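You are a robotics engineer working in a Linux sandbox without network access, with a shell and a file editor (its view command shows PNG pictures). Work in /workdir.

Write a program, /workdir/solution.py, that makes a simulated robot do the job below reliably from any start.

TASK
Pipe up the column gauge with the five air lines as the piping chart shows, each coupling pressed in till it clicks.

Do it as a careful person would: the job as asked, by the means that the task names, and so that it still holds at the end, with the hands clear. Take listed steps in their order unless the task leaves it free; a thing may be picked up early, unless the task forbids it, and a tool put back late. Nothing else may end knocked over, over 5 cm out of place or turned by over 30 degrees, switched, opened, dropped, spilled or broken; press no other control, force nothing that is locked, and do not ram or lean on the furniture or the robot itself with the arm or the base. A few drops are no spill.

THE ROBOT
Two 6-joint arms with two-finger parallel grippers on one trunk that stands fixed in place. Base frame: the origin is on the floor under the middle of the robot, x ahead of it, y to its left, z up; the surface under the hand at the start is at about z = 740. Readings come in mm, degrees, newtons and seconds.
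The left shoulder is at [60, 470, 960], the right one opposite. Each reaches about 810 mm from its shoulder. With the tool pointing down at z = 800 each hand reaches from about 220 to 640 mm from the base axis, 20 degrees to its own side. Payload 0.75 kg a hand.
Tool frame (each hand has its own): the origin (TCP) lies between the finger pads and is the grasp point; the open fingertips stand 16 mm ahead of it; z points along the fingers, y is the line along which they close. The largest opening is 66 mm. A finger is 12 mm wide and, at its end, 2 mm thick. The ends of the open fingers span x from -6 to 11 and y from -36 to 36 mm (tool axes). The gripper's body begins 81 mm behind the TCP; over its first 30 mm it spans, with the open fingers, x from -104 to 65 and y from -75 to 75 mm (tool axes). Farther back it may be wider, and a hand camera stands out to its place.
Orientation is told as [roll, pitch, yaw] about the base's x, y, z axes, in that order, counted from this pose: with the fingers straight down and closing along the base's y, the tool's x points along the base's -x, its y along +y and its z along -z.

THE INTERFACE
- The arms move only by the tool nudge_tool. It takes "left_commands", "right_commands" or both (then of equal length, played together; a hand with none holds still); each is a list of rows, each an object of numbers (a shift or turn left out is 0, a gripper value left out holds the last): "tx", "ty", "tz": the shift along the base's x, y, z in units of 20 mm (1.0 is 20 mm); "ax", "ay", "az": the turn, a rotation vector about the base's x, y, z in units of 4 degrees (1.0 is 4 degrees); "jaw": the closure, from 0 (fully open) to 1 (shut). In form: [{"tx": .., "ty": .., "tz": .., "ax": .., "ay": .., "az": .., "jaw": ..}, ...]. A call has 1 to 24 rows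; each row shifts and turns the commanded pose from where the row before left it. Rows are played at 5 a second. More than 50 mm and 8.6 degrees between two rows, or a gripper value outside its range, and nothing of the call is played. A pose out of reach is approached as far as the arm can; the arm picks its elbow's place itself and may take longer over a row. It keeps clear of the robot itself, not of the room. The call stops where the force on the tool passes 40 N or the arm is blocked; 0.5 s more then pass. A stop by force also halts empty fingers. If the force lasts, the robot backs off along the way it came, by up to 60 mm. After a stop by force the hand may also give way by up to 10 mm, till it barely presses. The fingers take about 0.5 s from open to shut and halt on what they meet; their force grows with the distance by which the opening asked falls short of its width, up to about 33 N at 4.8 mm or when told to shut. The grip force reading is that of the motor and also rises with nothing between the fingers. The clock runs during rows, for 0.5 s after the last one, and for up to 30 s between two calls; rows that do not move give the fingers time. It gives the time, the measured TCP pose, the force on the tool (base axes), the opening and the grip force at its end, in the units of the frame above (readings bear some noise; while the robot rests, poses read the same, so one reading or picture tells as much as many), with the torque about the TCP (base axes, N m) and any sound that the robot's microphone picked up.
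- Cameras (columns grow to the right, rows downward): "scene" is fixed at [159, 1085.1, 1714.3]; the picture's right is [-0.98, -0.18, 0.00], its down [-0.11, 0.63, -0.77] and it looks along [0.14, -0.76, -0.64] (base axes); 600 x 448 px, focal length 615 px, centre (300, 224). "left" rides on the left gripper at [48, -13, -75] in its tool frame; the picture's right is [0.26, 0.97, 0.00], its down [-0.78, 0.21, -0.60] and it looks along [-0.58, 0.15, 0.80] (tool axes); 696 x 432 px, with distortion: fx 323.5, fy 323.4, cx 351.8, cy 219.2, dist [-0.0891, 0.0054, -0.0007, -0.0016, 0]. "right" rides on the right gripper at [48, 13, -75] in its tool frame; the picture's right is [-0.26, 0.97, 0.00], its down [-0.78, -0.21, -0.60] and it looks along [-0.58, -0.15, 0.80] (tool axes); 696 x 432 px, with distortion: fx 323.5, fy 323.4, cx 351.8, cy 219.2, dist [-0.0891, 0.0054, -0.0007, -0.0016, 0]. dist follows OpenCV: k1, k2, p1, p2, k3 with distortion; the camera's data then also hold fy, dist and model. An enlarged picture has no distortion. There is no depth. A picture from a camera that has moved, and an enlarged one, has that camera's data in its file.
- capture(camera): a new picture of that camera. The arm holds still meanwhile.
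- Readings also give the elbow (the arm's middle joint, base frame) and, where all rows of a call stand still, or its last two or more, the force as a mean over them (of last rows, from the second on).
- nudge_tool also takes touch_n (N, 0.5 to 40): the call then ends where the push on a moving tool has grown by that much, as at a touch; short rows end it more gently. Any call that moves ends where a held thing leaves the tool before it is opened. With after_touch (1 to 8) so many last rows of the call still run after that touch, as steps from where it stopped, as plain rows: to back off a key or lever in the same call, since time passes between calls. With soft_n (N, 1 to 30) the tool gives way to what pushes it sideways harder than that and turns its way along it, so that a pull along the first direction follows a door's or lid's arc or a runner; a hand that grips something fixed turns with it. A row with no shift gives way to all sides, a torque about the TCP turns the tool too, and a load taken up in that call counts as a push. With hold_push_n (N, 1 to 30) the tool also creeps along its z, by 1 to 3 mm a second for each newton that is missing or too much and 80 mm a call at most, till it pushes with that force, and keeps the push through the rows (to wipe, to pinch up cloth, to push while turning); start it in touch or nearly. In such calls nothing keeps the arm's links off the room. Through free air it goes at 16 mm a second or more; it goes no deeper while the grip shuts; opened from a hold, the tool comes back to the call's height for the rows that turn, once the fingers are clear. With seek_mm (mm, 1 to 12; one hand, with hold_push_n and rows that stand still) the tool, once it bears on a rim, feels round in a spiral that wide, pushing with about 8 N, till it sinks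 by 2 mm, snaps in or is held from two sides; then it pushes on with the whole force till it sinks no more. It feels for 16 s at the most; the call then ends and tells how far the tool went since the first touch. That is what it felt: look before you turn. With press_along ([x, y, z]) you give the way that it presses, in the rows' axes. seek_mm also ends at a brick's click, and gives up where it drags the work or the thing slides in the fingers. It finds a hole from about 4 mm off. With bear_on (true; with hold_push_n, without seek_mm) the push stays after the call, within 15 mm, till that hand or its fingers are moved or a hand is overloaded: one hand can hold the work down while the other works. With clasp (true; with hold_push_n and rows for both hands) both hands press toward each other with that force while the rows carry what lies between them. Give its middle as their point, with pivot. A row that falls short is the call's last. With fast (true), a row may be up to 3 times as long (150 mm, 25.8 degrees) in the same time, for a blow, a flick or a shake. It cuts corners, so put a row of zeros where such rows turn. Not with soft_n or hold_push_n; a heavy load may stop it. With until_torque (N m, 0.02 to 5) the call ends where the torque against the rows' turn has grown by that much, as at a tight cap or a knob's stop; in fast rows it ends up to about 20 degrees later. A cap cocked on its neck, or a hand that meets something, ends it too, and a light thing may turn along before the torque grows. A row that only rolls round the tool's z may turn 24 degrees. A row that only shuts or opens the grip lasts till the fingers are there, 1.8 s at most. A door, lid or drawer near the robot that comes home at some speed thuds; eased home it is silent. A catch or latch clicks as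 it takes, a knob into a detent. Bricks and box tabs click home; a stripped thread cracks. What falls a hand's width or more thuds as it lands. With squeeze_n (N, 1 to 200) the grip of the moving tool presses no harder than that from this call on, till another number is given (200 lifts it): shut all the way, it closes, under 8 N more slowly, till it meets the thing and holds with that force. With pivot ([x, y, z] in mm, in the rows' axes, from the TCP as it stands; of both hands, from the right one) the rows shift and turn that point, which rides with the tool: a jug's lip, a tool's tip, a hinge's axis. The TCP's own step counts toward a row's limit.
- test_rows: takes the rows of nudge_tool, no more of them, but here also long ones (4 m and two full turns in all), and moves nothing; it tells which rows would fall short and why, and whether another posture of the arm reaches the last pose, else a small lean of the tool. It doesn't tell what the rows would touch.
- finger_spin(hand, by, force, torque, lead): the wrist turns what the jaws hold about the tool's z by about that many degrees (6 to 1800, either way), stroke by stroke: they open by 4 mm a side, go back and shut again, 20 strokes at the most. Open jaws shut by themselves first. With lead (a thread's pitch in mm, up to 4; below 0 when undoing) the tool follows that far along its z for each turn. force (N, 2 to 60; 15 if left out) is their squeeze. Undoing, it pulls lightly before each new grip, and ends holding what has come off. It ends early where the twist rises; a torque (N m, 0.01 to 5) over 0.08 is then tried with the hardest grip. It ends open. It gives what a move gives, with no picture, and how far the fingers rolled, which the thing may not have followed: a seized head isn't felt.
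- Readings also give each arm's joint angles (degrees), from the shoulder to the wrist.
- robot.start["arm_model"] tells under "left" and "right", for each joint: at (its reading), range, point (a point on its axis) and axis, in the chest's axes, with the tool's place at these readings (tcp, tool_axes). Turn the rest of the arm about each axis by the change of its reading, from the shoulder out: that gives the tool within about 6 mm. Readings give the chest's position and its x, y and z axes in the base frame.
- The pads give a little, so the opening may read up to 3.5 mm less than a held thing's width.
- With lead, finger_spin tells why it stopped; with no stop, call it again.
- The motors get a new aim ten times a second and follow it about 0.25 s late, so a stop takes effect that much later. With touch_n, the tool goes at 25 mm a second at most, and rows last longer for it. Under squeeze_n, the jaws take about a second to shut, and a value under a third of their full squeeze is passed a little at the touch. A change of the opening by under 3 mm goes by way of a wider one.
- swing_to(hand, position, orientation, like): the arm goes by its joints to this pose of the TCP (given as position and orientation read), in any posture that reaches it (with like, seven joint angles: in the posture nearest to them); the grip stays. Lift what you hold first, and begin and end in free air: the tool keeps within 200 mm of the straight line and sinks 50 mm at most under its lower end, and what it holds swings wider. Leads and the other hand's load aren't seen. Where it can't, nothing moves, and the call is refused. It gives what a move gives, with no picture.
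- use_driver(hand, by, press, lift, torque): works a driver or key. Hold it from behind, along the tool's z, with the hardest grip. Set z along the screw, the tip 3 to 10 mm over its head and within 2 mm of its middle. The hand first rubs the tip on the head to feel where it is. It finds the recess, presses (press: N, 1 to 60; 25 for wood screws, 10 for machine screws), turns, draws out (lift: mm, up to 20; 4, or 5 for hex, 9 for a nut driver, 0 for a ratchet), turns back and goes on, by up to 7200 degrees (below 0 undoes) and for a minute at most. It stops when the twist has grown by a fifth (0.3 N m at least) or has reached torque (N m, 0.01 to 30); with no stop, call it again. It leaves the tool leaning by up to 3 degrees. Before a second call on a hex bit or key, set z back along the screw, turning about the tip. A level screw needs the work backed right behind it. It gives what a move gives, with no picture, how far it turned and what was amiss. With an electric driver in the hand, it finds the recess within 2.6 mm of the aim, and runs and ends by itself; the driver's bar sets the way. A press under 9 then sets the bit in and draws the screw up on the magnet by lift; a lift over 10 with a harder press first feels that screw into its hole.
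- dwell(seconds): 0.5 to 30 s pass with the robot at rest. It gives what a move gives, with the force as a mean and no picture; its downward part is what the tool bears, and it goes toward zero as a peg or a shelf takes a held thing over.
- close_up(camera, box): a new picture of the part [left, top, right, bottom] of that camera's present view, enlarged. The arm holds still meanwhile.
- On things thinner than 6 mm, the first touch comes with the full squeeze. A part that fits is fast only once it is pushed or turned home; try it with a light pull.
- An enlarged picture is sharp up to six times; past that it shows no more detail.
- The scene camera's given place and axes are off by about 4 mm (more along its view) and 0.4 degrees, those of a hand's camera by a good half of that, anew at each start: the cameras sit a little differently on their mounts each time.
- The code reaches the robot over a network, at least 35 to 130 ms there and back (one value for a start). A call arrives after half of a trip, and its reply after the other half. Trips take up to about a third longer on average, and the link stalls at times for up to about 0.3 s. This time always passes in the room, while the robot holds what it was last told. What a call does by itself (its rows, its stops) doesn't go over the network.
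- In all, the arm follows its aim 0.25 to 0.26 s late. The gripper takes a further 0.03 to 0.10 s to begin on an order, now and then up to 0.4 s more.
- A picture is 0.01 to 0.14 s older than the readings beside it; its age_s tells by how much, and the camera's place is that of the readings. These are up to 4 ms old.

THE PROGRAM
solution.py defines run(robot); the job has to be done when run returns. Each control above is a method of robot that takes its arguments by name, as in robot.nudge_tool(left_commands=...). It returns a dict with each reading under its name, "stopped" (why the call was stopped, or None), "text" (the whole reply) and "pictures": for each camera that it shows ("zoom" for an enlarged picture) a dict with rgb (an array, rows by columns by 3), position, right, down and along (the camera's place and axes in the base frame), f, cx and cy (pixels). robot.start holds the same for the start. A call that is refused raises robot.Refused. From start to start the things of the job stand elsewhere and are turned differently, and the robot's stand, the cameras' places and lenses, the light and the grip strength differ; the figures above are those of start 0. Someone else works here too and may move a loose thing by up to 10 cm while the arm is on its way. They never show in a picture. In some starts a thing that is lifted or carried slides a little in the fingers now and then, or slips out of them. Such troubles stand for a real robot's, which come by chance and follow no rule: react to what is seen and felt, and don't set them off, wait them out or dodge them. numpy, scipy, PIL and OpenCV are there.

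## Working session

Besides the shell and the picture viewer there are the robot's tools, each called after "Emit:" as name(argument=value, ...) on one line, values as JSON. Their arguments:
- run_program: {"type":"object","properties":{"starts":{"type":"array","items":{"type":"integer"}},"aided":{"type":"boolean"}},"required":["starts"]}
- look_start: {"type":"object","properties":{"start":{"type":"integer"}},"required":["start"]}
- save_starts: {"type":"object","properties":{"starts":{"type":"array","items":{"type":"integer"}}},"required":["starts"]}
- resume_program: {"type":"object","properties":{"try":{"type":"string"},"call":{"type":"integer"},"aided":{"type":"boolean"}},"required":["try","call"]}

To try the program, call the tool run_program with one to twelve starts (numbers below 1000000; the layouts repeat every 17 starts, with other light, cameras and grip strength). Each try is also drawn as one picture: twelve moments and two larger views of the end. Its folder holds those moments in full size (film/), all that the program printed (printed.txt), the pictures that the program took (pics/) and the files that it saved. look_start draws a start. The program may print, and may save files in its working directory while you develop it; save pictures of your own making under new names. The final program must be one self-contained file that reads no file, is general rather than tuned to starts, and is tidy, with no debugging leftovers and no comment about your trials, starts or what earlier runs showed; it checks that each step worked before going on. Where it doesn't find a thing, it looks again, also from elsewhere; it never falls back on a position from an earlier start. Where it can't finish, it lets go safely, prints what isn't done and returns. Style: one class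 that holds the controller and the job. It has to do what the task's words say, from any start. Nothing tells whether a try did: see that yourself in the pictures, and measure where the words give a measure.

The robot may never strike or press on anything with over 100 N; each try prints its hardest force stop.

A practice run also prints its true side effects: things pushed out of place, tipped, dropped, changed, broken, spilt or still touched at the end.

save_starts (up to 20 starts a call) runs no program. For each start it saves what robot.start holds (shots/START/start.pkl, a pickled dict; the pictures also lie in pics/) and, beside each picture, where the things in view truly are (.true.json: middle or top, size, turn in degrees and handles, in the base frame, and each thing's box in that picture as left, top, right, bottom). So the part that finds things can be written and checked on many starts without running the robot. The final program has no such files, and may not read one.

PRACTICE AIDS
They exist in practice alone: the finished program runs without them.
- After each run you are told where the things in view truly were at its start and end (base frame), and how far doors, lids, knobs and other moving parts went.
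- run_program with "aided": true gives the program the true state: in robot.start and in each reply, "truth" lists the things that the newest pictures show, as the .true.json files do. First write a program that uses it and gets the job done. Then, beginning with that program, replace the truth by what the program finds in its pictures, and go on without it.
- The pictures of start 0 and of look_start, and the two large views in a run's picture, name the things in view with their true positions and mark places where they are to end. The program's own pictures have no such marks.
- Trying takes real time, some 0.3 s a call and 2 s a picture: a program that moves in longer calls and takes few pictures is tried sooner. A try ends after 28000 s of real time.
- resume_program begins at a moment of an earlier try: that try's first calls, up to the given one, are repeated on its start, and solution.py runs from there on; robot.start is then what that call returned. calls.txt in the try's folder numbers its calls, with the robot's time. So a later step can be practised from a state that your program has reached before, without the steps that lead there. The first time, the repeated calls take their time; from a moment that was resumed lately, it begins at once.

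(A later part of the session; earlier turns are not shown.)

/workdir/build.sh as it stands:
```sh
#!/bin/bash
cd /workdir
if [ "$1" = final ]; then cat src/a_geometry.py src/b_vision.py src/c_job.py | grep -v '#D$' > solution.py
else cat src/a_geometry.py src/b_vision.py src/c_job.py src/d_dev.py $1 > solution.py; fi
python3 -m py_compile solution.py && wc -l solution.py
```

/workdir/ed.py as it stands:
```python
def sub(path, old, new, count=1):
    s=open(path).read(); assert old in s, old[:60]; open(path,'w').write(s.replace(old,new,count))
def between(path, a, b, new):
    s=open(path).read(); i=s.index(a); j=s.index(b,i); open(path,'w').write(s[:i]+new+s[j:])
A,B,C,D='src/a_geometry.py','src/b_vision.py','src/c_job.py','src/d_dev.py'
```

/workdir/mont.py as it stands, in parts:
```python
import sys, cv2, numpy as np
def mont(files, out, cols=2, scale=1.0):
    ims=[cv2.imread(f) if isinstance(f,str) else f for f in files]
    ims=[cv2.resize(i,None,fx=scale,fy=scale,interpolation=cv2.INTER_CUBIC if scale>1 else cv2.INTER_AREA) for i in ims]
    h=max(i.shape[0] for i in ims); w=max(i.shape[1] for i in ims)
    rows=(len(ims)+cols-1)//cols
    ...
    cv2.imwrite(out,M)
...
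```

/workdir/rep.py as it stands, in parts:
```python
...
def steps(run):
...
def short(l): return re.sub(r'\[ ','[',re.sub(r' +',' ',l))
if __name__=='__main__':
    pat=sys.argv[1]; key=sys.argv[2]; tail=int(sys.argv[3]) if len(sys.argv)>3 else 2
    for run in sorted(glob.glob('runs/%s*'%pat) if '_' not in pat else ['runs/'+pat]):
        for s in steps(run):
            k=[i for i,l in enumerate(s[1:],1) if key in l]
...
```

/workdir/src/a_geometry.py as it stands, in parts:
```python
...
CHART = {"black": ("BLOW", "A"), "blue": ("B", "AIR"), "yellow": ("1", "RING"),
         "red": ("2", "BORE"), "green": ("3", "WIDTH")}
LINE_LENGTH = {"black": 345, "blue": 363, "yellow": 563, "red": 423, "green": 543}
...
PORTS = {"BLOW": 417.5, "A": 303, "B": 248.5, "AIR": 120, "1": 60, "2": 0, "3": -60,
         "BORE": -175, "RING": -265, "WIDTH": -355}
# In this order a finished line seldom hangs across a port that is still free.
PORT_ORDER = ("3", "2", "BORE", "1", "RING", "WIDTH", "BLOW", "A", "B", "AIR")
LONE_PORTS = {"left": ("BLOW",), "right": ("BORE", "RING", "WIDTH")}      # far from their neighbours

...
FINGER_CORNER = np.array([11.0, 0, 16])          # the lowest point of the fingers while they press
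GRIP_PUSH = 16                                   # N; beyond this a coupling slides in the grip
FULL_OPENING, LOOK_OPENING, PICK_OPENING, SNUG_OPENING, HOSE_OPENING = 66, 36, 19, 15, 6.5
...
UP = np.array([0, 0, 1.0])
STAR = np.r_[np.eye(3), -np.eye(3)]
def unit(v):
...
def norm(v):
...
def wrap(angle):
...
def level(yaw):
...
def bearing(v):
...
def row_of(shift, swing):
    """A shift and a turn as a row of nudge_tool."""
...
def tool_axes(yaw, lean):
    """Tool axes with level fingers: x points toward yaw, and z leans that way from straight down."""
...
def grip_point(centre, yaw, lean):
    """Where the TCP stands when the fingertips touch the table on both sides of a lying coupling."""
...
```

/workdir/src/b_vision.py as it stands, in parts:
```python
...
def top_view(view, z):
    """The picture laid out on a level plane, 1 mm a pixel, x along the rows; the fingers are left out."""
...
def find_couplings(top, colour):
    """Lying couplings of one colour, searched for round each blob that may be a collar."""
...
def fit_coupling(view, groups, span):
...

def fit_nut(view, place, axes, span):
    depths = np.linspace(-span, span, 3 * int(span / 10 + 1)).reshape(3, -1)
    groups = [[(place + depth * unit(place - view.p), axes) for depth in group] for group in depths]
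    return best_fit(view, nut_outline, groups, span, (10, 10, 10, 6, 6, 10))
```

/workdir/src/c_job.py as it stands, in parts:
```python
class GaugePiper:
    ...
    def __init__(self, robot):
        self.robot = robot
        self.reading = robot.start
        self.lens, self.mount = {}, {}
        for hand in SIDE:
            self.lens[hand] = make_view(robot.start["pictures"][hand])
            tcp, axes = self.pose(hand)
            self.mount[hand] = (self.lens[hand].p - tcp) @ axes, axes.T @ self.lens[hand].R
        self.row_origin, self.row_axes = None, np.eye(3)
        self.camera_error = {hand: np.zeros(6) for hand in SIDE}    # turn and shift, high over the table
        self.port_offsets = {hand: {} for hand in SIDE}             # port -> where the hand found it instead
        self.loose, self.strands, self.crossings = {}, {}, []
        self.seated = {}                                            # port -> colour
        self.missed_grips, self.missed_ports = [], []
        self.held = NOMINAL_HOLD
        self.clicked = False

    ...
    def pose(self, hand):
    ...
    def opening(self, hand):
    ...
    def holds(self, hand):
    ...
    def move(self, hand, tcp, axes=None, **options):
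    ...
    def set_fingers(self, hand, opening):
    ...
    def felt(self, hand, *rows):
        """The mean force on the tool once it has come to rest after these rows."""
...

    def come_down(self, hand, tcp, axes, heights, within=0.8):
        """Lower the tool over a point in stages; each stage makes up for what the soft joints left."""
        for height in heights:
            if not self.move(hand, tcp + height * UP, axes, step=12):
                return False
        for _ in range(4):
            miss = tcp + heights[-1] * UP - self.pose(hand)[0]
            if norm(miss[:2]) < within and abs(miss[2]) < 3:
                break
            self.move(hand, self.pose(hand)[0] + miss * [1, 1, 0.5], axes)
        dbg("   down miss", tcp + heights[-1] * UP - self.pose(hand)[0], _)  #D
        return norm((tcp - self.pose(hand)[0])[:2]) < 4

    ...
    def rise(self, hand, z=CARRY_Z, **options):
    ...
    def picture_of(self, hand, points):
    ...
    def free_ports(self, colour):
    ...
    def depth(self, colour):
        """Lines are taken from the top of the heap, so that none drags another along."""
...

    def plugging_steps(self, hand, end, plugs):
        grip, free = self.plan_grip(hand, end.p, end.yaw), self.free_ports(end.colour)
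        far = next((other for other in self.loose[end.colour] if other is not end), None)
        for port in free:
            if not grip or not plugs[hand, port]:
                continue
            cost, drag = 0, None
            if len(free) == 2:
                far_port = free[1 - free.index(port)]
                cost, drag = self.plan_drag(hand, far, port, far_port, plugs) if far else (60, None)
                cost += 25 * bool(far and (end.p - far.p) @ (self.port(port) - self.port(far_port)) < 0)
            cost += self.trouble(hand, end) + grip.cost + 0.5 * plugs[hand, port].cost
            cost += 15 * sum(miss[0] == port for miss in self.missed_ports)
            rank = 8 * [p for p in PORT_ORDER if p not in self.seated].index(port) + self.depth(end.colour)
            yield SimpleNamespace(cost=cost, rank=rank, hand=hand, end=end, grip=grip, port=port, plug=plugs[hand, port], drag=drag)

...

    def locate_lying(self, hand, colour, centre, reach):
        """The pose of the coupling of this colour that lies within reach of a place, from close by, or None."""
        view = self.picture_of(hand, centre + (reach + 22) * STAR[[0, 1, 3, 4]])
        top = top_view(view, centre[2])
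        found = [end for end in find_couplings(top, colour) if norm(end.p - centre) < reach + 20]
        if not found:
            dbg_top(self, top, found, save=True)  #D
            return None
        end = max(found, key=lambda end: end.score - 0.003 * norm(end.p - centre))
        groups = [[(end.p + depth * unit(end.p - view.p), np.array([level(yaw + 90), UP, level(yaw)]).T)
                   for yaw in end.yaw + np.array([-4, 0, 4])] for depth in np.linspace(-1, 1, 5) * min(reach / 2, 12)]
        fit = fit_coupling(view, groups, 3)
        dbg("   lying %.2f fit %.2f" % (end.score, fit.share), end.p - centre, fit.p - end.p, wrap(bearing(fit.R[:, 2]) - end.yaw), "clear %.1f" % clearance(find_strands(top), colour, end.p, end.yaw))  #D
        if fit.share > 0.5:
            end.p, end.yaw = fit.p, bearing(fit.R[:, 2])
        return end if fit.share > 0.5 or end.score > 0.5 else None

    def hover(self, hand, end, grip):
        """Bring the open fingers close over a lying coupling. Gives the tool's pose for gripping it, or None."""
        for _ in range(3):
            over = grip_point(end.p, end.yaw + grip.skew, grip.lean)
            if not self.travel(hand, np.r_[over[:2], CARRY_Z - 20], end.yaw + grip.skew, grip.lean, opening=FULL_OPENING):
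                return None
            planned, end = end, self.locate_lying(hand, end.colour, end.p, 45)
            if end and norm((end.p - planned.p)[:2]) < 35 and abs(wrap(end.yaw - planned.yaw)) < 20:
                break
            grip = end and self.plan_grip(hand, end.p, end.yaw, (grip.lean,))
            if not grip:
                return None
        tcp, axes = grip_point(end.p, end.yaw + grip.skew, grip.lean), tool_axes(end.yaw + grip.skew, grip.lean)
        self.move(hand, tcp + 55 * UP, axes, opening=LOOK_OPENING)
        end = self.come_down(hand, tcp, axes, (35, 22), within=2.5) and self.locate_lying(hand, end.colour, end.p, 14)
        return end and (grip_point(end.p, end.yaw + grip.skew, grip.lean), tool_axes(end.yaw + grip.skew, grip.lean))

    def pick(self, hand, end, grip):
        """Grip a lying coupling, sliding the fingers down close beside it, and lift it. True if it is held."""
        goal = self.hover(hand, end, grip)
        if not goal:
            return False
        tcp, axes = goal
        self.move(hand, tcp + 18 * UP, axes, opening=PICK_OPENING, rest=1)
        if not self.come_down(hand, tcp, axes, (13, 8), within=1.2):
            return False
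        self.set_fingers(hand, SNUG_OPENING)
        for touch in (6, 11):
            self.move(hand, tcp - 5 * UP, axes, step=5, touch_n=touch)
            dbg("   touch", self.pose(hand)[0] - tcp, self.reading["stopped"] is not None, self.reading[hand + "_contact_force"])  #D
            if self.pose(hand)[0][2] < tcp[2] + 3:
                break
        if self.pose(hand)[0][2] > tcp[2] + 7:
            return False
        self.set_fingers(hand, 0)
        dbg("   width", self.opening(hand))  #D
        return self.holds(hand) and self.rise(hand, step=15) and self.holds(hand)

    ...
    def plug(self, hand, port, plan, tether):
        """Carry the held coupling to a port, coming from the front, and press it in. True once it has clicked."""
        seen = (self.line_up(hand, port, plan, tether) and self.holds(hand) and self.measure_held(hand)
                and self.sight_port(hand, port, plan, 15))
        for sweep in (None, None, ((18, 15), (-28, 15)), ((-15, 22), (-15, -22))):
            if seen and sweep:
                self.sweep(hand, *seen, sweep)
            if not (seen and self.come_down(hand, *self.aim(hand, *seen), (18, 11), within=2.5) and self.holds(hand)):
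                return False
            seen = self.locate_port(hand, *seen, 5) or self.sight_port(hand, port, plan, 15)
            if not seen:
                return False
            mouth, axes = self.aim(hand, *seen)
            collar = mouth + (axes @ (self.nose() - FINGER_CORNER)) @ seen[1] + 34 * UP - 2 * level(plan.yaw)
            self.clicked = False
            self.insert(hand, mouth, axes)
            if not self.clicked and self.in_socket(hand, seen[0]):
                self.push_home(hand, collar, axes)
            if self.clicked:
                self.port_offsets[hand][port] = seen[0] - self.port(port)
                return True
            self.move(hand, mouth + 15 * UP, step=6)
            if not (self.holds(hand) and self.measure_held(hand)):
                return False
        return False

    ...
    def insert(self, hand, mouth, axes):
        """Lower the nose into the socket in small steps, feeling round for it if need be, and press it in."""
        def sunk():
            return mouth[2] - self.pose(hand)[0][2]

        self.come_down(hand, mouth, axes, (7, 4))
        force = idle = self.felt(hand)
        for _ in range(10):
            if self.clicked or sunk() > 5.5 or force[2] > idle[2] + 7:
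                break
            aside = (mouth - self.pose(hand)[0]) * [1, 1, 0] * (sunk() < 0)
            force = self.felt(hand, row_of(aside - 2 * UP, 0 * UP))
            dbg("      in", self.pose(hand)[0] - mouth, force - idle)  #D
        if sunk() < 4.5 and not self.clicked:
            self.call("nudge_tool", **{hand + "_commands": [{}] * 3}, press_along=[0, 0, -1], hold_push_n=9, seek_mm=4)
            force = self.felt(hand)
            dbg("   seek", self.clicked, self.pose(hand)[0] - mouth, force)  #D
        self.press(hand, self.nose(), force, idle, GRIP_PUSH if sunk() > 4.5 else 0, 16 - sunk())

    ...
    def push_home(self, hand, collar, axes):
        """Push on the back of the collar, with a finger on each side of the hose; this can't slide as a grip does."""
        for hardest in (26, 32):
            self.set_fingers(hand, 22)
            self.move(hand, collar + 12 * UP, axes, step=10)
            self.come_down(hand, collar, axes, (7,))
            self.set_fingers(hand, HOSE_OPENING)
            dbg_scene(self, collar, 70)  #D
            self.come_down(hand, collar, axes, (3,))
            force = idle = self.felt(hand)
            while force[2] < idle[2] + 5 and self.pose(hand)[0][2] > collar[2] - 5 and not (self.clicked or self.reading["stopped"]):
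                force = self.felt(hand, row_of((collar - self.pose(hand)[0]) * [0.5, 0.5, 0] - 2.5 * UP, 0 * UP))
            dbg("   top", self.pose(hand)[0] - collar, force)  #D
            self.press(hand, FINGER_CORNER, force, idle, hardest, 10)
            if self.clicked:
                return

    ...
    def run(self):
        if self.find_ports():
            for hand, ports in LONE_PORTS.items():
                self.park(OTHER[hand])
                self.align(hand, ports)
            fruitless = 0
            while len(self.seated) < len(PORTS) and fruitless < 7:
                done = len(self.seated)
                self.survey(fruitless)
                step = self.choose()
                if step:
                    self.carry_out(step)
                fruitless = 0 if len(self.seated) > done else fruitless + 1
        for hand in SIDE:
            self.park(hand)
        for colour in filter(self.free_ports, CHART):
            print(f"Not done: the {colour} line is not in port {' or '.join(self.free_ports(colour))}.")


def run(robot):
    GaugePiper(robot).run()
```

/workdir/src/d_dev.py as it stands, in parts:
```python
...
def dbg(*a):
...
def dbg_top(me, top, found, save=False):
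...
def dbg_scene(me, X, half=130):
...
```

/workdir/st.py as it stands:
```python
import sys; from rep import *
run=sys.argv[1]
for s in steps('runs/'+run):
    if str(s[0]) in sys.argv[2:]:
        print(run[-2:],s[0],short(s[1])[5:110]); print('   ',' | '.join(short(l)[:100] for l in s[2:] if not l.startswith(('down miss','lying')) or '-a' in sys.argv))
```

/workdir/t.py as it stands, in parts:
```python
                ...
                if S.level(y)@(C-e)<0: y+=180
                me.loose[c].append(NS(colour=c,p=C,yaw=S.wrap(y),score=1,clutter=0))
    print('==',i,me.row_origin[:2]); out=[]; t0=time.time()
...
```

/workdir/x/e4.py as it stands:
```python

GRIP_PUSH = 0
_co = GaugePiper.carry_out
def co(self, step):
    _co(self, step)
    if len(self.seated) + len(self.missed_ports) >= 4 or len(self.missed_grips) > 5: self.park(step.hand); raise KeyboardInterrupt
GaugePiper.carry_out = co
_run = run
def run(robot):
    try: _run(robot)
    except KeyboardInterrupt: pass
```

View /workdir/v/m.jpg

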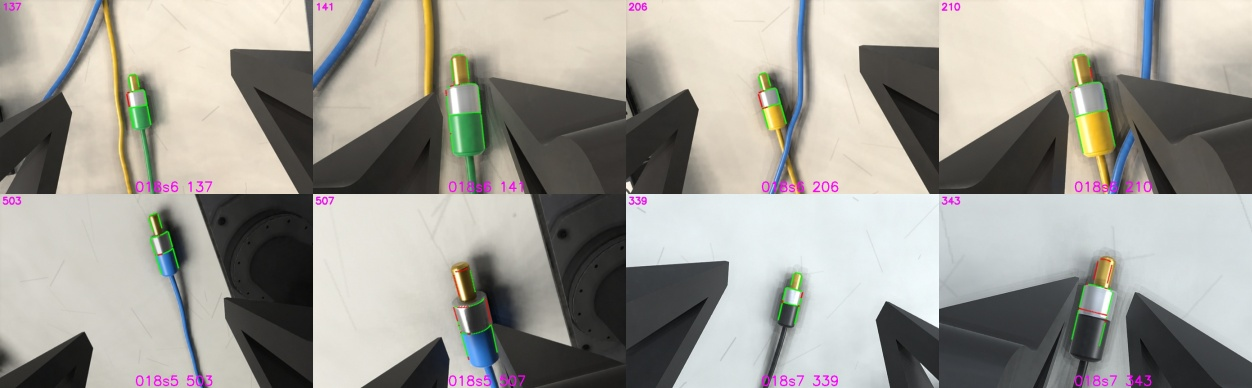

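```bash
cd /workdir && python3 - <<'E'
from ed import *
between(C,"    def locate_lying(","    def hover(",'''    def locate_lying(self, hand, end):
        """Find a coupling anew, from over the place where it was seen; None if it is gone."""
        view = self.picture_of(hand, end.p + 67 * STAR[[0, 1, 3, 4]])
        top = top_view(view, end.p[2])
        found = [other for other in find_couplings(top, end.colour) if norm(other.p - end.p) < 65]
        if not found:
            dbg_top(self, top, found, save=True)  #D
            return None
        best = max(found, key=lambda other: other.score - 0.003 * norm(other.p - end.p))
        dbg("   lying %.2f" % best.score, best.p - end.p)  #D
        return best if fit_lying(view, best, range(-14, 15, 7), 3) or best.score > 0.5 else None

''')
sub(C,"self.locate_lying(hand, end.colour, end.p, 45)","self.locate_lying(hand, end)")
between(C,"        end = self.come_down(hand, tcp, axes, (35, 22)","    def pick(",'''        if not self.come_down(hand, tcp, axes, (35, 22), within=2.5):
            return None
        fit_lying(self.picture_of(hand, end.p + 34 * STAR[[0, 1, 3, 4]]), end, (-4, 0, 4), 8)
        return grip_point(end.p, end.yaw + grip.skew, grip.lean), tool_axes(end.yaw + grip.skew, grip.lean)

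''')
sub(B,"def fit_nut(",'''def fit_lying(view, end, depths, span):
    """Improve a lying coupling's place and yaw, which may be off by these depths. False if it doesn't fit."""
    groups = [[(end.p + depth * unit(end.p - view.p), np.array([level(yaw + 90), UP, level(yaw)]).T)
               for yaw in end.yaw + np.array([-4, 0, 4])] for depth in depths]
    fit = fit_coupling(view, groups, span)
    dbg("   fit %.2f" % fit.share, fit.p - end.p, wrap(bearing(fit.R[:, 2]) - end.yaw))  #D
    good = fit.share > (0.75 if abs(fit.p[2] - end.p[2]) > max(depths) + 1 else 0.55)
    if good:
        end.p, end.yaw = fit.p, bearing(fit.R[:, 2])
    return good


def fit_nut(''')
sub(C,'''        return self.holds(hand) and self.rise(hand, step=15) and self.holds(hand)''','''        lifted = self.holds(hand) and self.rise(hand, step=15) and self.holds(hand)
        if not lifted: dbg("   then", self.opening(hand))  #D
        return lifted''')
sub(C,'''    def come_down(self, hand, tcp, axes, heights, within=0.8):''','''    def come_down(self, hand, tcp, axes, heights, within=0.8, **options):''')
sub(C,"tcp + height * UP, axes, step=12):","tcp + height * UP, axes, step=12, **options):")
sub(C,'''            self.move(hand, self.pose(hand)[0] + miss * [1, 1, 0.5], axes)
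''','''            if not self.move(hand, self.pose(hand)[0] + miss * [1, 1, 0.5], axes, **options):
                break
''')
sub(C,"(13, 8), within=1.2):","(13, 8), within=1.2, touch_n=15):")
E
./build.sh x/e4.py
```

```text
1333 solution.py
```

Emit:
run_program(starts=[1,6,9,10,11,12], aided=true)

```text
start 1: the program ran to its end; ended at 432 s after 354 calls; force stops 0; side effects: none; picture: runs/019_start1/film.png
truly, at the start (base frame, mm): black air line middle [364.0, 326.0, 744.0]; black coupling middle [377.0, 497.0, 747.0], turned -5.0 degrees; black coupling middle [335.0, 158.0, 747.0], turned -27.0 degrees; blue air line middle [323.0, 1.0, 743.0]; blue coupling middle [289.0, 179.0, 747.0], turned 9.0 degrees; blue coupling middle [357.0, -177.0, 747.0], turned 9.0 degrees; yellow air line middle [432.0, 27.0, 742.0]; yellow coupling middle [468.0, 306.0, 747.0], turned -12.0 degrees; yellow coupling middle [397.0, -252.0, 747.0], turned -12.0 degrees; red air line middle [416.0, 214.0, 744.0]; red coupling middle [452.0, 422.0, 747.0], turned -14.0 degrees; red coupling middle [358.0, 12.0, 747.0], turned -61.0 degrees; green air line middle [380.0, 174.0, 742.0]; green coupling middle [331.0, 439.0, 747.0], turned 3.0 degrees; green coupling middle [405.0, -95.0, 747.0], turned 0.0 degrees
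truly, at the end (base frame, mm): black air line middle [493.0, 449.0, 793.0]; black coupling middle [355.0, 457.0, 747.0], turned -80.0 degrees; black coupling middle [540.0, 385.0, 789.0], turned -161.0 degrees; blue air line middle [323.0, 1.0, 743.0]; blue coupling middle [289.0, 179.0, 747.0], turned 9.0 degrees; blue coupling middle [357.0, -177.0, 747.0], turned 9.0 degrees; yellow air line middle [602.0, -51.0, 857.0]; yellow coupling middle [540.0, 140.0, 789.0], turned 9.0 degrees; yellow coupling middle [540.0, -185.0, 789.0], turned 173.0 degrees; red air line middle [508.0, 14.0, 799.0]; red coupling middle [540.0, 80.0, 789.0], turned 5.0 degrees; green air line middle [381.0, 174.0, 742.0]; green coupling middle [330.0, 440.0, 747.0], turned 9.0 degrees; green coupling middle [406.0, -95.0, 747.0], turned 174.0 degrees

start 6: the program ran to its end; ended at 373 s after 322 calls; force stops 0; side effects: none; picture: runs/019_start6/film.png
truly, at the start (base frame, mm): black air line middle [354.0, 313.0, 743.0]; black coupling middle [342.0, 484.0, 747.0], turned 2.0 degrees; black coupling middle [367.0, 142.0, 747.0], turned 2.0 degrees; blue air line middle [433.0, -286.0, 745.0]; blue coupling middle [538.0, -141.0, 747.0], turned -51.0 degrees; blue coupling middle [357.0, -450.0, 747.0], turned -20.0 degrees; yellow air line middle [466.0, -1.0, 742.0]; yellow coupling middle [496.0, 280.0, 747.0], turned -4.0 degrees; yellow coupling middle [447.0, -282.0, 747.0], turned 7.0 degrees; red air line middle [410.0, 41.0, 743.0]; red coupling middle [421.0, 252.0, 747.0], turned -4.0 degrees; red coupling middle [398.0, -170.0, 747.0], turned -4.0 degrees; green air line middle [437.0, 118.0, 742.0]; green coupling middle [437.0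, 389.0, 747.0], turned -3.0 degrees; green coupling middle [437.0, -154.0, 747.0], turned -3.0 degrees
truly, at the end (base frame, mm): black air line middle [354.0, 313.0, 743.0]; black coupling middle [342.0, 484.0, 747.0], turned 2.0 degrees; black coupling middle [367.0, 142.0, 747.0], turned 2.0 degrees; blue air line middle [433.0, -286.0, 745.0]; blue coupling middle [538.0, -141.0, 747.0], turned -51.0 degrees; blue coupling middle [357.0, -450.0, 747.0], turned -20.0 degrees; yellow air line middle [466.0, -1.0, 742.0]; yellow coupling middle [496.0, 280.0, 747.0], turned -5.0 degrees; yellow coupling middle [447.0, -282.0, 747.0], turned 6.0 degrees; red air line middle [615.0, -73.0, 887.0]; red coupling middle [590.0, 30.0, 789.0], turned -7.0 degrees; red coupling middle [590.0, -145.0, 789.0], turned 119.0 degrees; green air line middle [593.0, -140.0, 805.0]; green coupling middle [590.0, -30.0, 789.0], turned -22.0 degrees; green coupling middle [590.0, -325.0, 789.0], turned -43.0 degrees

start 9: the program ran to its end; ended at 394 s after 331 calls; force stops 0; side effects: none; picture: runs/019_start9/film.png
truly, at the start (base frame, mm): black air line middle [334.0, 140.0, 743.0]; black coupling middle [343.0, 311.0, 747.0], turned -5.0 degrees; black coupling middle [334.0, -32.0, 747.0], turned 1.0 degrees; blue air line middle [392.0, -306.0, 745.0]; blue coupling middle [326.0, -138.0, 747.0], turned -69.0 degrees; blue coupling middle [466.0, -471.0, 747.0], turned 20.0 degrees; yellow air line middle [452.0, -38.0, 742.0]; yellow coupling middle [458.0, 244.0, 747.0], turned -4.0 degrees; yellow coupling middle [445.0, -319.0, 747.0], turned -4.0 degrees; red air line middle [366.0, -110.0, 744.0]; red coupling middle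 [440.0, 81.0, 747.0], turned 2.0 degrees; red coupling middle [347.0, -319.0, 747.0], turned 1.0 degrees; green air line middle [385.0, -72.0, 742.0]; green coupling middle [391.0, 199.0, 747.0], turned -4.0 degrees; green coupling middle [368.0, -341.0, 747.0], turned -7.0 degrees
truly, at the end (base frame, mm): black air line middle [560.0, 249.0, 876.0]; black coupling middle [540.0, 300.0, 789.0], turned 17.0 degrees; black coupling middle [540.0, 185.0, 789.0], turned -175.0 degrees; blue air line middle [444.0, -294.0, 745.0]; blue coupling middle [376.0, -130.0, 748.0], turned 34.0 degrees; blue coupling middle [465.0, -473.0, 747.0], turned -174.0 degrees; yellow air line middle [464.0, -111.0, 787.0]; yellow coupling middle [540.0, -60.0, 789.0], turned -19.0 degrees; yellow coupling middle [460.0, -313.0, 750.0], turned -51.0 degrees; red air line middle [456.0, -185.0, 772.0]; red coupling middle [409.0, -15.0, 747.0], turned -20.0 degrees; red coupling middle [540.0, -295.0, 789.0], turned -179.0 degrees; green air line middle [391.0, -71.0, 742.0]; green coupling middle [391.0, 200.0, 747.0], turned -1.0 degrees; green coupling middle [368.0, -340.0, 747.0], turned -9.0 degrees

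start 10: the program ran to its end; ended at 391 s after 318 calls; force stops 0; side effects: none; picture: runs/019_start10/film.png
truly, at the start (base frame, mm): black air line middle [330.0, 219.0, 743.0]; black coupling middle [328.0, 390.0, 747.0], turned -1.0 degrees; black coupling middle [333.0, 47.0, 747.0], turned -2.0 degrees; blue air line middle [342.0, -240.0, 743.0]; blue coupling middle [298.0, -64.0, 747.0], turned 9.0 degrees; blue coupling middle [381.0, -417.0, 747.0], turned 8.0 degrees; yellow air line middle [452.0, -98.0, 742.0]; yellow coupling middle [493.0, 176.0, 747.0], turned -24.0 degrees; yellow coupling middle [450.0, -378.0, 747.0], turned -2.0 degrees; red air line middle [365.0, 66.0, 743.0]; red coupling middle [369.0, 277.0, 747.0], turned -1.0 degrees; red coupling middle [334.0, -141.0, 747.0], turned -18.0 degrees; green air line middle [394.0, -20.0, 745.0]; green coupling middle [445.0, 246.0, 747.0], turned -13.0 degrees; green coupling middle [320.0, -280.0, 747.0], turned 157.0 degrees
truly, at the end (base frame, mm): black air line middle [330.0, 219.0, 743.0]; black coupling middle [328.0, 390.0, 747.0], turned 179.0 degrees; black coupling middle [333.0, 47.0, 747.0], turned -1.0 degrees; blue air line middle [341.0, -240.0, 743.0]; blue coupling middle [298.0, -64.0, 747.0], turned -168.0 degrees; blue coupling middle [381.0, -417.0, 747.0], turned -168.0 degrees; yellow air line middle [541.0, -244.0, 817.0]; yellow coupling middle [540.0, -60.0, 789.0], turned -1.0 degrees; yellow coupling middle [540.0, -385.0, 789.0], turned 158.0 degrees; red air line middle [578.0, -203.0, 884.0]; red coupling middle [540.0, -120.0, 789.0], turned 31.0 degrees; red coupling middle [540.0, -295.0, 789.0], turned 167.0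 degrees; green air line middle [394.0, -20.0, 745.0]; green coupling middle [445.0, 246.0, 747.0], turned -13.0 degrees; green coupling middle [320.0, -280.0, 747.0], turned 157.0 degrees

start 11: the program ran to its end; ended at 406 s after 333 calls; force stops 0; side effects: none; picture: runs/019_start11/film.png
truly, at the start (base frame, mm): black air line middle [432.0, 253.0, 743.0]; black coupling middle [443.0, 425.0, 747.0], turned -6.0 degrees; black coupling middle [421.0, 82.0, 747.0], turned -6.0 degrees; blue air line middle [383.0, -253.0, 744.0]; blue coupling middle [320.0, -83.0, 747.0], turned -77.0 degrees; blue coupling middle [447.0, -422.0, 747.0], turned 17.0 degrees; yellow air line middle [450.0, -11.0, 742.0]; yellow coupling middle [448.0, 270.0, 747.0], turned -2.0 degrees; yellow coupling middle [452.0, -293.0, 747.0], turned -2.0 degrees; red air line middle [347.0, -43.0, 743.0]; red coupling middle [351.0, 169.0, 747.0], turned -5.0 degrees; red coupling middle [327.0, -252.0, 747.0], turned -6.0 degrees; green air line middle [377.0, 14.0, 743.0]; green coupling middle [385.0, 286.0, 747.0], turned -4.0 degrees; green coupling middle [366.0, -257.0, 747.0], turned -155.0 degrees
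truly, at the end (base frame, mm): black air line middle [534.0, 326.0, 807.0]; black coupling middle [437.0, 431.0, 748.0], turned -16.0 degrees; black coupling middle [540.0, 235.0, 789.0], turned -179.0 degrees; blue air line middle [383.0, -253.0, 744.0]; blue coupling middle [317.0, -84.0, 747.0], turned -159.0 degrees; blue coupling middle [447.0, -422.0, 747.0], turned 24.0 degrees; yellow air line middle [592.0, -157.0, 819.0]; yellow coupling middle [540.0, -10.0, 789.0], turned -11.0 degrees; yellow coupling middle [540.0, -335.0, 789.0], turned -73.0 degrees; red air line middle [335.0, -43.0, 743.0]; red coupling middle [308.0, 166.0, 747.0], turned 11.0 degrees; red coupling middle [329.0, -253.0, 747.0], turned 176.0 degrees; green air line middle [481.0, -105.0, 783.0]; green coupling middle [332.0, 67.0, 747.0], turned 18.0 degrees; green coupling middle [540.0, -130.0, 789.0], turned 173.0 degrees

start 12: the program ran to its end; ended at 488 s after 384 calls; force stops 0; side effects: none; picture: runs/019_start12/film.png
truly, at the start (base frame, mm): black air line middle [286.0, 245.0, 743.0]; black coupling middle [284.0, 417.0, 747.0], turned -2.0 degrees; black coupling middle [288.0, 74.0, 747.0], turned -2.0 degrees; blue air line middle [405.0, -182.0, 745.0]; blue coupling middle [449.0, -8.0, 747.0], turned 166.0 degrees; blue coupling middle [386.0, -362.0, 747.0], turned -6.0 degrees; yellow air line middle [458.0, -18.0, 742.0]; yellow coupling middle [472.0, 263.0, 747.0], turned -5.0 degrees; yellow coupling middle [445.0, -299.0, 747.0], turned -5.0 degrees; red air line middle [399.0, 126.0, 744.0]; red coupling middle [351.0, 331.0, 747.0], turned 6.0 degrees; red coupling middle [436.0, -79.0, 747.0], turned -178.0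 degrees; green air line middle [392.0, 25.0, 742.0]; green coupling middle [430.0, 293.0, 747.0], turned -8.0 degrees; green coupling middle [354.0, -243.0, 747.0], turned -14.0 degrees
truly, at the end (base frame, mm): black air line middle [286.0, 245.0, 743.0]; black coupling middle [284.0, 417.0, 747.0], turned -2.0 degrees; black coupling middle [288.0, 74.0, 747.0], turned -2.0 degrees; blue air line middle [394.0, -182.0, 746.0]; blue coupling middle [446.0, -13.0, 748.0], turned -170.0 degrees; blue coupling middle [382.0, -362.0, 747.0], turned 2.0 degrees; yellow air line middle [558.0, -90.0, 810.0]; yellow coupling middle [540.0, 40.0, 789.0], turned 3.0 degrees; yellow coupling middle [540.0, -285.0, 789.0], turned -92.0 degrees; red air line middle [466.0, 30.0, 809.0]; red coupling middle [540.0, -20.0, 789.0], turned 116.0 degrees; red coupling middle [436.0, -78.0, 747.0], turned -149.0 degrees; green air line middle [386.0, -48.0, 752.0]; green coupling middle [540.0, -80.0, 789.0], turned -31.0 degrees; green coupling middle [227.0, -54.0, 614.0], turned -7.0 degrees
```

```bash
cd /workdir; python3 - <<'E'
from rep import *
for run in sorted(glob.glob('runs/019*')):
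    for s in steps(run):
        L=[short(l) for l in s[2:]]; ins=[l for l in L if l.startswith('in ')]
        o=[('in%d '%len(ins)+ins[-1][3:]) if ins else '']+[l for l in L if l.startswith(('seek','socket','top','PLUG','PICK','STOP','swept','then','REACH'))]+[l for l in L if l.startswith('press')][1:]
        print(run.split('start')[1],s[0],' '.join(s[1].split()[1:3]),short(re.search(r'-> (.*?) cost',s[1]).group(1))[:5],'|'.join(x[:60] for x in o))
E
```

```text
1 28 left yellow 1 in7 [-1.4 -1.4 -6.3] [-0.7 1.2 4.2]|socket [-1.4 -1.5 -6. ]|top [1. -1.4 -3.4] [-0.7 1.4 7.4]|press True 3 [-0.4 1.4 -6.5] [2.3 -0.8 13.2]
1 104 right yellow RING in7 [0.7 -0.6 -5.8] [-1.6 -2. 5. ]|socket [-0.2 -0.2 -5.4]|top [3.4 -0.9 0.3] [1.5 -0.4 6.7]|top [2.1 0.8 -2. ] [-0.2 -1. 6.4]|press False 7 [1.6 -4.8 -5.4] [1.1 -1.4 23. ]|press True 4 [-1.3 -0.4 -6.5] [0.8 -0.3 15.3]
1 211 left black A in6 [-0.8 -1.1 -6.6] [-3.7 1.3 5.3]|socket [-1.1 -1.3 -6.7]|top [1.3 -0.1 -4.5] [-1.4 0.9 7.7]|press True 3 [-1. 0.6 -5.8] [3.3 -0.6 12.2]
1 285 left red 2 in6 [0.9 -1.4 -2. ] [-5.4 4.5 7.4]|seek False [0.8 -0.8 -8.1] [-2.9 2.4 1.5]|socket [-1.2 -1.1 -7.1]|top [1.3 0.6 -3. ] [-0.7 2.2 6.3]|press True 3 [-2. 1.1 -6.5] [2. -1.4 13.2]
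10 25 right red BORE in7 [-1.1 1.3 -6.9] [-5.2 -2. 6. ]|socket [0.2 0.8 -6.7]|top [-0.8 0.1 1.2] [-1.7 -2.1 6.9]|press True 3 [-0.6 -0.7 -6.5] [0.1 0.4 14.7]
10 99 right red 2 in10 [-0.4 1.1 -7.1] [0.5 1. 5. ]|socket [1.3 1.4 -7.3]|top [1.9 2. 0. ] [-2.7 -3. 6.5]|press True 5 [-1.2 -1.1 -6.1] [-1.7 -1.8 19.9]
10 181 right yellow RING in7 [0.1 0.6 -7.3] [-4.1 -0.6 5.6]|socket [1. -0.1 -7. ]|top [2.1 -0.3 0.9] [-1.2 -1.7 8.3]|press True 3 [-1.3 -0.4 -6.8] [0.7 -0.3 14.6]
10 250 right yellow 1 in8 [-0.1 1.1 -6.9] [-5.1 -4.8 5.3]|socket [0.6 0.1 -7.1]|top [1.1 1.9 0.5] [-2.9 -3.4 7. ]|press True 4 [-0.3 -1.4 -6.5] [-0.1 0.7 17.8]
11 27 left yellow 1 in8 [0.6 0.1 -7. ] [-2.7 3.3 4.6]|socket [2.2 0.3 -7. ]|top [2.2 0.3 -2.2] [2.3 -2.2 7.5]|press True 3 [-0.2 -1.1 -6. ] [0. 0.8 15.3]
11 107 right yellow RING in8 [2. -1.2 -5.8] [0.1 -1.1 5.9]|socket [3.6 -0.6 -5.3]|top [0.5 1.1 -0.2] [-1.6 -0.8 9.4]|press True 3 [-1.5 0.4 -5.7] [0.1 0.1 16.4]
11 185 left black A in7 [0.5 0.4 -4.3] [-5.7 2.8 7.5]|seek False [2. 0.7 -9.4] [-1.2 0.5 2.1]|socket [3.9 2.2 -11.5]|top [3.5 -1.2 -1. ] [0.9 0. 6.9]|press True 5 [-2.2 1.9 -6.2] [0.6 0.1 19.7]
11 266 right green 3 in8 [0.5 -1.1 -6.2] [1.8 2. 3.5]|socket [1.6 -0.5 -6.1]|top [1.2 0.8 2. ] [-1.6 -2.2 7.7]|press True 3 [-0.6 -1.9 -6.2] [0. -0.6 14.4]
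12 41 left green 3 in20 [-1. -0.3 -6.5] [-0.2 0. 4.9]|seek False [4.6 -3. -4.4] [-1.2 1.3 8.2]|socket [1.6 -1.6 0.6]|socket [-2. -0. -6.5]|top [1.1 -1.1 0.3] [-1.5 2.3 7.9]|press False 0 [0. 0. 0.] [-2.8 3.2 7.2]|press True 5 [0.3 0.7 -6.4] [-0.9 0.7 18.8]
12 153 left yellow 1 in9 [-0.2 0.8 -6.7] [-2.6 3.9 5.3]|socket [1. 1. -6.7]|top [2.5 -1. -0.4] [0.7 -0. 7.2]|press True 3 [-2.1 -0.9 -6.8] [1. 0.1 14.2]
12 234 right yellow RING in5 [0.5 0.2 0.9] [-5.7 -2.1 8.9]|seek False [-2.2 0.3 -9.9] [-3.3 -1.2 2.3]|socket [-4.2 1.2 -6.8]|top [2.7 0.3 -4.3] [-0.8 -0.3 7.3]|press True 3 [-0.6 0.1 -5. ] [2.3 1.5 13.1]
12 314 left red 2 in8 [-0.4 0.5 -6.9] [-3.7 4.2 4.1]|socket [2.1 0.5 -6.9]|top [1.4 -1.4 -0.8] [0.8 -0.6 7.4]|press True 3 [-0.3 1.4 -6.4] [0.5 -0.2 15.1]
6 26 left green 3 in8 [-1.3 -0.2 -6.4] [-3.7 4.4 5.1]|socket [-1.7 0.3 -6.5]|top [0.6 -0.5 -0.7] [-2.5 3.5 6.5]|press True 4 [0.1 1.2 -6.6] [0.4 -0.5 13.5]
6 104 left red 2 in8 [0.7 0.2 -6.1] [-2.3 3.3 4.8]|socket [-1.1 -0.2 -5.9]|top [1.6 -0.1 -1.7] [0.7 -0.9 7.1]|press True 3 [-0.3 -0.1 -6.2] [-2.1 4.5 16. ]
6 183 right red BORE in9 [0.8 -0.7 -7.8] [-4.4 -4.4 6.4]|socket [0.6 -0.5 -7.7]|top [1.4 1.9 1.1] [-2.1 -2.6 5.8]|press True 4 [0.3 -1.1 -7.1] [-0.5 -0.5 17.3]
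6 261 right green WIDTH in6 [-0.1 1.2 -5.8] [-6. -2.6 5.9]|socket [1.2 -0.1 -5.7]|top [1.2 -0.1 0.1] [0.1 0.2 6.9]|press True 3 [-2.9 -0.6 -6.8] [0.8 1.5 15.1]
9 25 left black A in7 [-0.8 -0.5 -5.9] [-4.8 3.3 6.9]|socket [-1.3 -0.5 -5.7]|top [1.8 -0.4 -1.3] [1.1 -0.9 4.8]|press True 4 [-0.8 0.8 -5.4] [3.5 -2.7 16. ]
9 96 right red BORE in8 [-0.7 0.1 -6.5] [1.6 0.4 3.3]|socket [-2. 0.5 -6.2]|top [2. 0.6 -0.8] [-1.8 -1.1 6.5]|press True 3 [-1.7 0.4 -5.9] [0.2 -0.3 13. ]
9 170 left yellow 1 in8 [1.3 -1.1 -6. ] [-5.2 5.5 5.8]|socket [1.9 -0.4 -5.4]|top [-0.5 -0.4 0.2] [-1.5 1.6 3.9]|press True 5 [-1. 1.4 -6.6] [1.2 -3.3 15.2]
9 245 right red 2 |then 0.1|PICK FAILED
9 274 left black BLOW in6 [-0.5 -1.3 -6. ] [-4. 1.4 5.1]|socket [-0.8 -1.1 -6. ]|top [2.6 -0.6 -0.3] [-1.1 0.7 7.6]|press True 3 [-1.7 -0.5 -5.7] [0.2 0.1 13.7]
```

```bash
cd /workdir && grep STEP runs/019_start12/log.txt | cut -c1-140; python3 mont.py v/m.jpg 1 0.8 runs/019_start12/map*.jpg; python3 st.py 019_start12 41 | cut -c1-900;  python3 st.py 019_start9 245 -a
```

```text
STEP left green [427.7 285.7] -> 3 cost 10.6 rank 40 lean 33 skew 0 az -35.1 ahead 130 drag None
STEP left yellow [469.9 255.6] -> 1 cost 0.0 rank 16 lean 33 skew 0 az -0.1 ahead 130 drag None
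STEP right yellow [ 449.6 -298.9] -> RING cost 0.6 rank 16 lean 33 skew 0 az -5.1 ahead 130 drag None
STEP left red [328.3 316.3] -> 2 cost 1.4 rank 40 lean 33 skew 0 az -10.1 ahead 130 drag None
12 41 left green [427.7 285.7] -> 3 cost 10.6 rank 40 lean 33 skew 0 az -35.1 ahead 130 drag None
    fit 0.97 [0.1 -0.8 0. ] -1.1 | fit 0.92 [-4.8 0. -2.7] 0.4 | touch [-2.1 -0.2 -0.8] True [-1.6, 2.9, 1.0] | width 13.2 | held 0.78 [7.2 -0.4 15.4] [-1. 56.9 0.5] | nut 0.78 [-7.6 -2.9 4.5] [-2.3 0.8 -0.9] | port off [-9.4 -6.9 -2.2] [-7.2 -1.8 4.5] | drift 0.65 [0.2 -0.1 -0.6] [-0.3 -0.5 0. ] | nut 0.70 [1.9 -1.5 0.8] [-2.9 -0.3 -0.3] | in [-1.4 -0.2 0.7] [-0.8 1.6 1.5] | in [-1.4 -0.5 0.8] [-2.1 2.9 2.9] | in [0.2 -1.9 0.9] [-2.8 3.7 3.8] | in [0.7 -1.7 0.3] [-0.3 -1.4 3.9] | in [0.5 -1.5 0. ] [1.2 -3. 5.2] | in [0.2 -1.2 -0.1] [3. -4.9 5.2] | in [0.2 -1.1 -0.1] [1.1 -3. 5.5] | in [0.2 -1. -0.3] [-0.2 -1.1 5.7] | in [0.3 -1. -0.3] [-1.2 0.2 6.1] | in [0.4 -1.1 -0.4] [-1.2 0.6 6.5] | seek False [4.6 -3. -4.4] [-1.2 1.3 8.2] | press False 0 [0. 0. 0.] [-1.2 1.3 8.2] | held 0.72 [4.5 -0.8 11.2] [-0.6 63.6 0.4] | socket [1.6 -1.6 0.6] | held 0.76 [4.1 -0.5 12.3] [0.1 65.4 -0. ] | drift 
t9 245 right red [422.7 -22.4] -> 2 cost 24.8 rank 8 lean 33 skew 0 az -0.7 ahead 130 drag None
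    lying 0.99 [-10.7 9.4 0. ] | fit 0.95 [0.7 -2.4 6.7] -2.4 | down miss [1.2 -0.1 1.9] 1 | fit 0.94 [-1. -2. 1.9] 0.9 | down miss [-0.6 0.8 0.2] 0 | touch [2.2 -1.4 3.9] True [0.2, 0.3, 3.6] | touch [-2.2 -0.5 2.7] False [-1.4, -1.4, 3.7] | width 0.1 | then 0.1 | PICK FAILED
```

View /workdir/v/m.jpg

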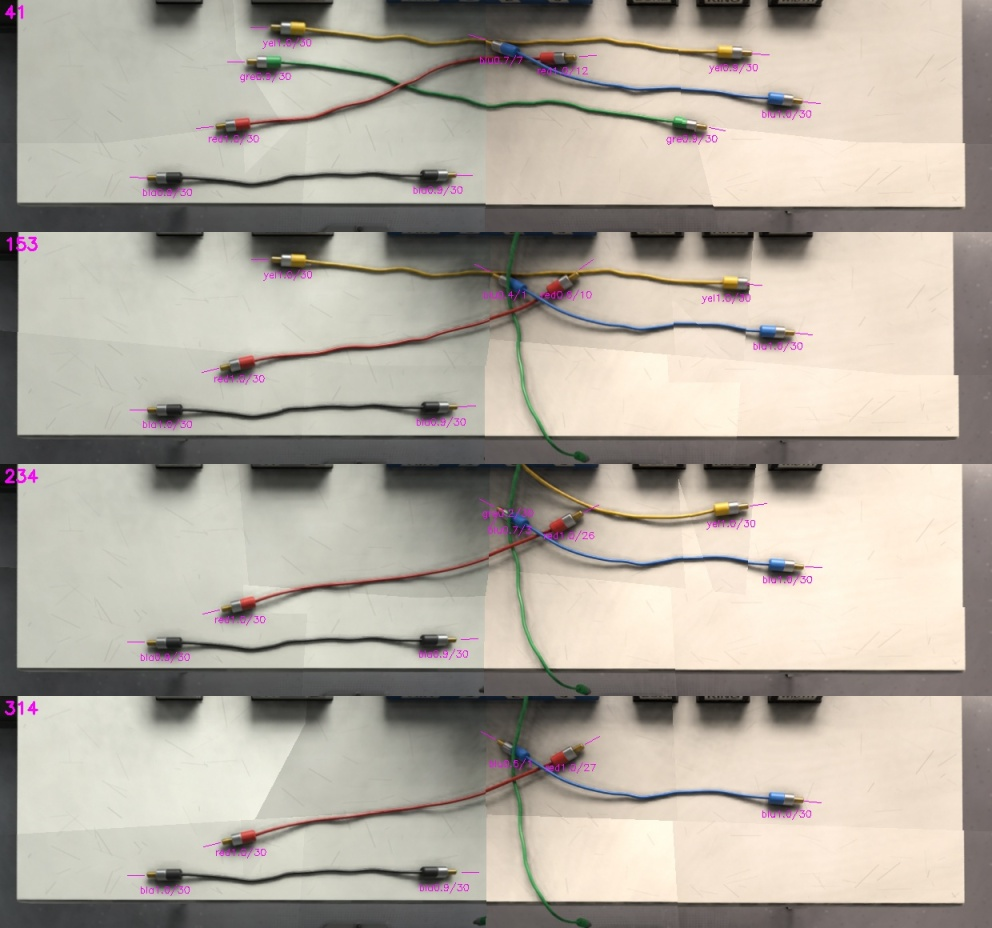

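```bash
cd /workdir && python3 - <<'E'
from ed import *
between(A,"# In this order a finished","LONE_PORTS","")
sub(A,"GRIP_PUSH = 16 ","GRIP_PUSH = 13 ")
sub(A,"beyond this a coupling slides in the grip","beyond this a coupling may slide in the grip")
sub(C,'''            rank = 8 * [p for p in PORT_ORDER if p not in self.seated].index(port) + self.depth(end.colour)
''','''            rank = self.depth(end.colour) + self.hindrance(end.colour, port, far)
''')
sub(C,'''    def plugging_steps(''','''    def hindrance(self, colour, port, far):
        """How much the hose would be in the way afterwards: slack on the table, or a loop across free ports."""
        if len(self.free_ports(colour)) == 1:
            right, left = sorted(PORTS[name] for name in CHART[colour])
            return 18 * sum(right < PORTS[name] < left for name in PORTS if name not in self.seated)
        slack = LINE_LENGTH[colour] - norm((far.p - self.port(port))[:2]) if far else 0
        return 10 + 0.25 * max(slack - 130, 0) + 0.03 * max(-PORTS[port], 0)

    def plugging_steps(''')
sub(C,'''            aside = (mouth - self.pose(hand)[0]) * [1, 1, 0] * (sunk() < 0)
''','''            aside = (mouth - self.pose(hand)[0]) * [1, 1, 0] * (sunk() < 0 and force[2] < idle[2] + 2.5)
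''')
sub(C,'''                self.push_home(hand, collar, axes)
            if self.clicked:
''','''                self.push_home(hand, collar, axes)
                if not self.clicked:
                    self.unlatched.append(port)
            if self.clicked or port in self.unlatched:
''')
sub(C,'''        self.missed_grips, self.missed_ports = [], []
''','''        self.unlatched = []                                         # ports whose coupling never clicked
        self.missed_grips, self.missed_ports = [], []
''')
sub(C,'''        for hardest in (26, 32):
            self.set_fingers(hand, 22)''','''        for hardest in (24, 28, 32):
            self.set_fingers(hand, 22)''')
sub(C,'''            dbg_scene(self, collar, 70)  #D
''','')
sub(C,'''            while force[2] < idle[2] + 5 and self.pose(hand)[0][2] > collar[2] - 5 and not (self.clicked or self.reading["stopped"]):
                force = self.felt(hand, row_of((collar - self.pose(hand)[0]) * [0.5, 0.5, 0] - 2.5 * UP, 0 * UP))
''','''            for _ in range(8):
                miss = collar - self.pose(hand)[0]
                if self.clicked or force[2] > idle[2] + 5 or miss[2] > 6:
                    break
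                force = self.felt(hand, row_of(miss * [0.5, 0.5, 0] - 2.5 * UP, 0 * UP))
''')
sub(C,'''            print(f"Not done: the {colour} line is not in port {' or '.join(self.free_ports(colour))}.")
''','''            print(f"Not done: the {colour} line is not in port {' or '.join(self.free_ports(colour))}.")
        for port in self.unlatched:
            print(f"Not done: the coupling in port {port} did not click.")
''')
E
./build.sh && sed -i 's/yaw=S.wrap(y),score=1,clutter=0/yaw=S.wrap(y),score=1,clearance=30/' t.py && python3 t.py 2>&1 | paste - - | cut -c1-220
```

```text
1335 solution.py
== 0 [540. -20.]	l:A/5/0 l:BLOW/25/1 l:1/0/0 l:2/-10/12+drag r:BORE/-5/0 r:RING/-5/0 l:MOVE-blue(l0) l:B/5/16+drag l:AIR/0/0 r:MOVE-green(l0) r:WIDTH/-20/22+drag r:3/0/0 4s
== 1 [540.  80.]	l:1/0/0 l:A/20/1 l:BLOW/-35/2 l:B/10/24+drag l:AIR/5/0 r:RING/-5/0 l:2/0/45 l:3/0/70 r:MOVE-red(l0) r:BORE/0/0 l:MOVE-green(l33) r:WIDTH/-5/0 2s
== 2 [490. -20.]	l:A/5/0 l:BLOW/35/2 l:1/0/0 r:WIDTH/-30/23+drag r:3/0/0 r:RING/-5/0 r:AIR/25/50 l:2/-5/45 l:MOVE-red(l33) r:BORE/0/0 r:MOVE-blue(l33) l:B/0/0 2s
== 3 [ 590. -120.]	l:A/5/0 l:BLOW/15/1 r:RING/-20/13+drag r:BORE/-15/18+drag r:2/-5/0 r:1/0/0 r:WIDTH/30/22+drag r:3/-5/0 r:AIR/15/49 r:MOVE-blue(l33) l:B/5/0 2s
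== 4 [590.  30.]	l:A/20/1 l:BLOW/30/2 l:2/-5/0 r:BORE/-5/0 r:WIDTH/-15/20+drag r:3/5/0 l:1/0/16+drag r:RING/-10/13 l:MOVE-blue(l0) l:B/15/22+drag l:AIR/5/0 2s
== 5 [540. -20.]	l:A/5/0 l:BLOW/25/1 r:BORE/-5/11+drag r:2/0/0 l:1/0/0 r:RING/-5/0 r:WIDTH/-20/20+drag r:3/0/0 l:MOVE-blue(l0) l:B/5/19+drag l:AIR/0/0 2s
== 6 [590.  30.]	l:2/-5/0 r:BORE/-5/0 l:1/0/0 r:RING/-10/0 l:A/20/14+drag l:BLOW/30/2 r:WIDTH/-15/40+drag r:3/5/3 r:MOVE-blue(l33) l:B/15/27+drag l:AIR/5/0 3s
== 7 [490. -20.]	l:A/5/0 l:BLOW/35/2 l:1/0/0 r:WIDTH/-30/20+drag r:3/0/0 r:RING/-5/0 r:BORE/0/29+drag r:2/0/0 r:AIR/25/50 r:MOVE-blue(l33) l:B/0/0 2s
== 8 [540. -20.]	l:2/-10/1 l:A/5/3 l:BLOW/25/1 r:BORE/-5/0 r:WIDTH/-20/21+drag r:3/0/0 r:RING/-5/26+drag l:1/0/8 r:MOVE-blue(l33) l:B/5/19+drag l:AIR/0/0 2s
== 9 [ 540. -120.]	l:A/5/0 l:BLOW/10/0 r:2/0/12 r:BORE/-10/0 r:RING/-20/19+drag r:1/0/0 r:WIDTH/35/22+drag r:3/-5/0 r:AIR/5/45 r:MOVE-blue(l0) l:B/0/0 2s
== 10 [ 540. -120.]	l:A/5/12+drag l:BLOW/10/0 r:RING/-20/15+drag r:BORE/-10/21+drag r:2/0/0 r:1/0/0 r:WIDTH/35/22+drag r:3/-5/0 r:AIR/5/45 r:MOVE-blue(l33) l:B/0/0 2s
== 11 [540. -70.]	l:A/5/0 l:BLOW/10/0 l:2/-30/8 r:BORE/-5/0 r:RING/-10/17+drag r:1/0/0 r:WIDTH/-30/22+drag r:3/0/0 r:AIR/20/49 r:MOVE-blue(l33) l:B/0/0 2s
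== 12 [540. -20.]	l:A/5/13+drag l:BLOW/25/1 r:RING/-5/12+drag r:WIDTH/-20/20+drag r:3/0/0 l:1/0/0 l:2/-10/46 r:MOVE-red(l0) r:BORE/-5/0 r:MOVE-blue(l33) l:B/5/19+drag l:AIR/0/0 3s
== 13 [540. -20.]	l:A/5/0 l:BLOW/25/1 l:2/-10/1 r:BORE/-5/0 l:B/5/22+drag l:AIR/0/0 r:WIDTH/-20/15+drag r:3/0/0 l:1/0/15+drag r:RING/-5/0 2s
== 14 [540. -20.]	l:A/5/0 l:BLOW/25/1 l:1/0/0 l:2/-10/1 r:BORE/-5/0 r:RING/-5/0 r:WIDTH/-20/22+drag r:3/0/0 r:MOVE-blue(l33) l:B/5/21+drag l:AIR/0/0 2s
== 15 [540. -20.]	l:A/5/0 l:BLOW/25/1 l:2/-10/1 r:BORE/-5/0 l:1/0/0 r:RING/-5/0 l:3/-35/27+drag r:WIDTH/-20/14 r:MOVE-blue(l33) l:B/5/19+drag l:AIR/0/0 2s
== 16 [540. -70.]	r:BORE/-5/17+drag r:2/0/0 l:1/-10/0 r:RING/-10/0 l:A/5/0 l:BLOW/10/0 r:WIDTH/-30/23+drag r:3/0/0 r:AIR/20/49 r:MOVE-blue(l33) l:B/0/0 2s
```

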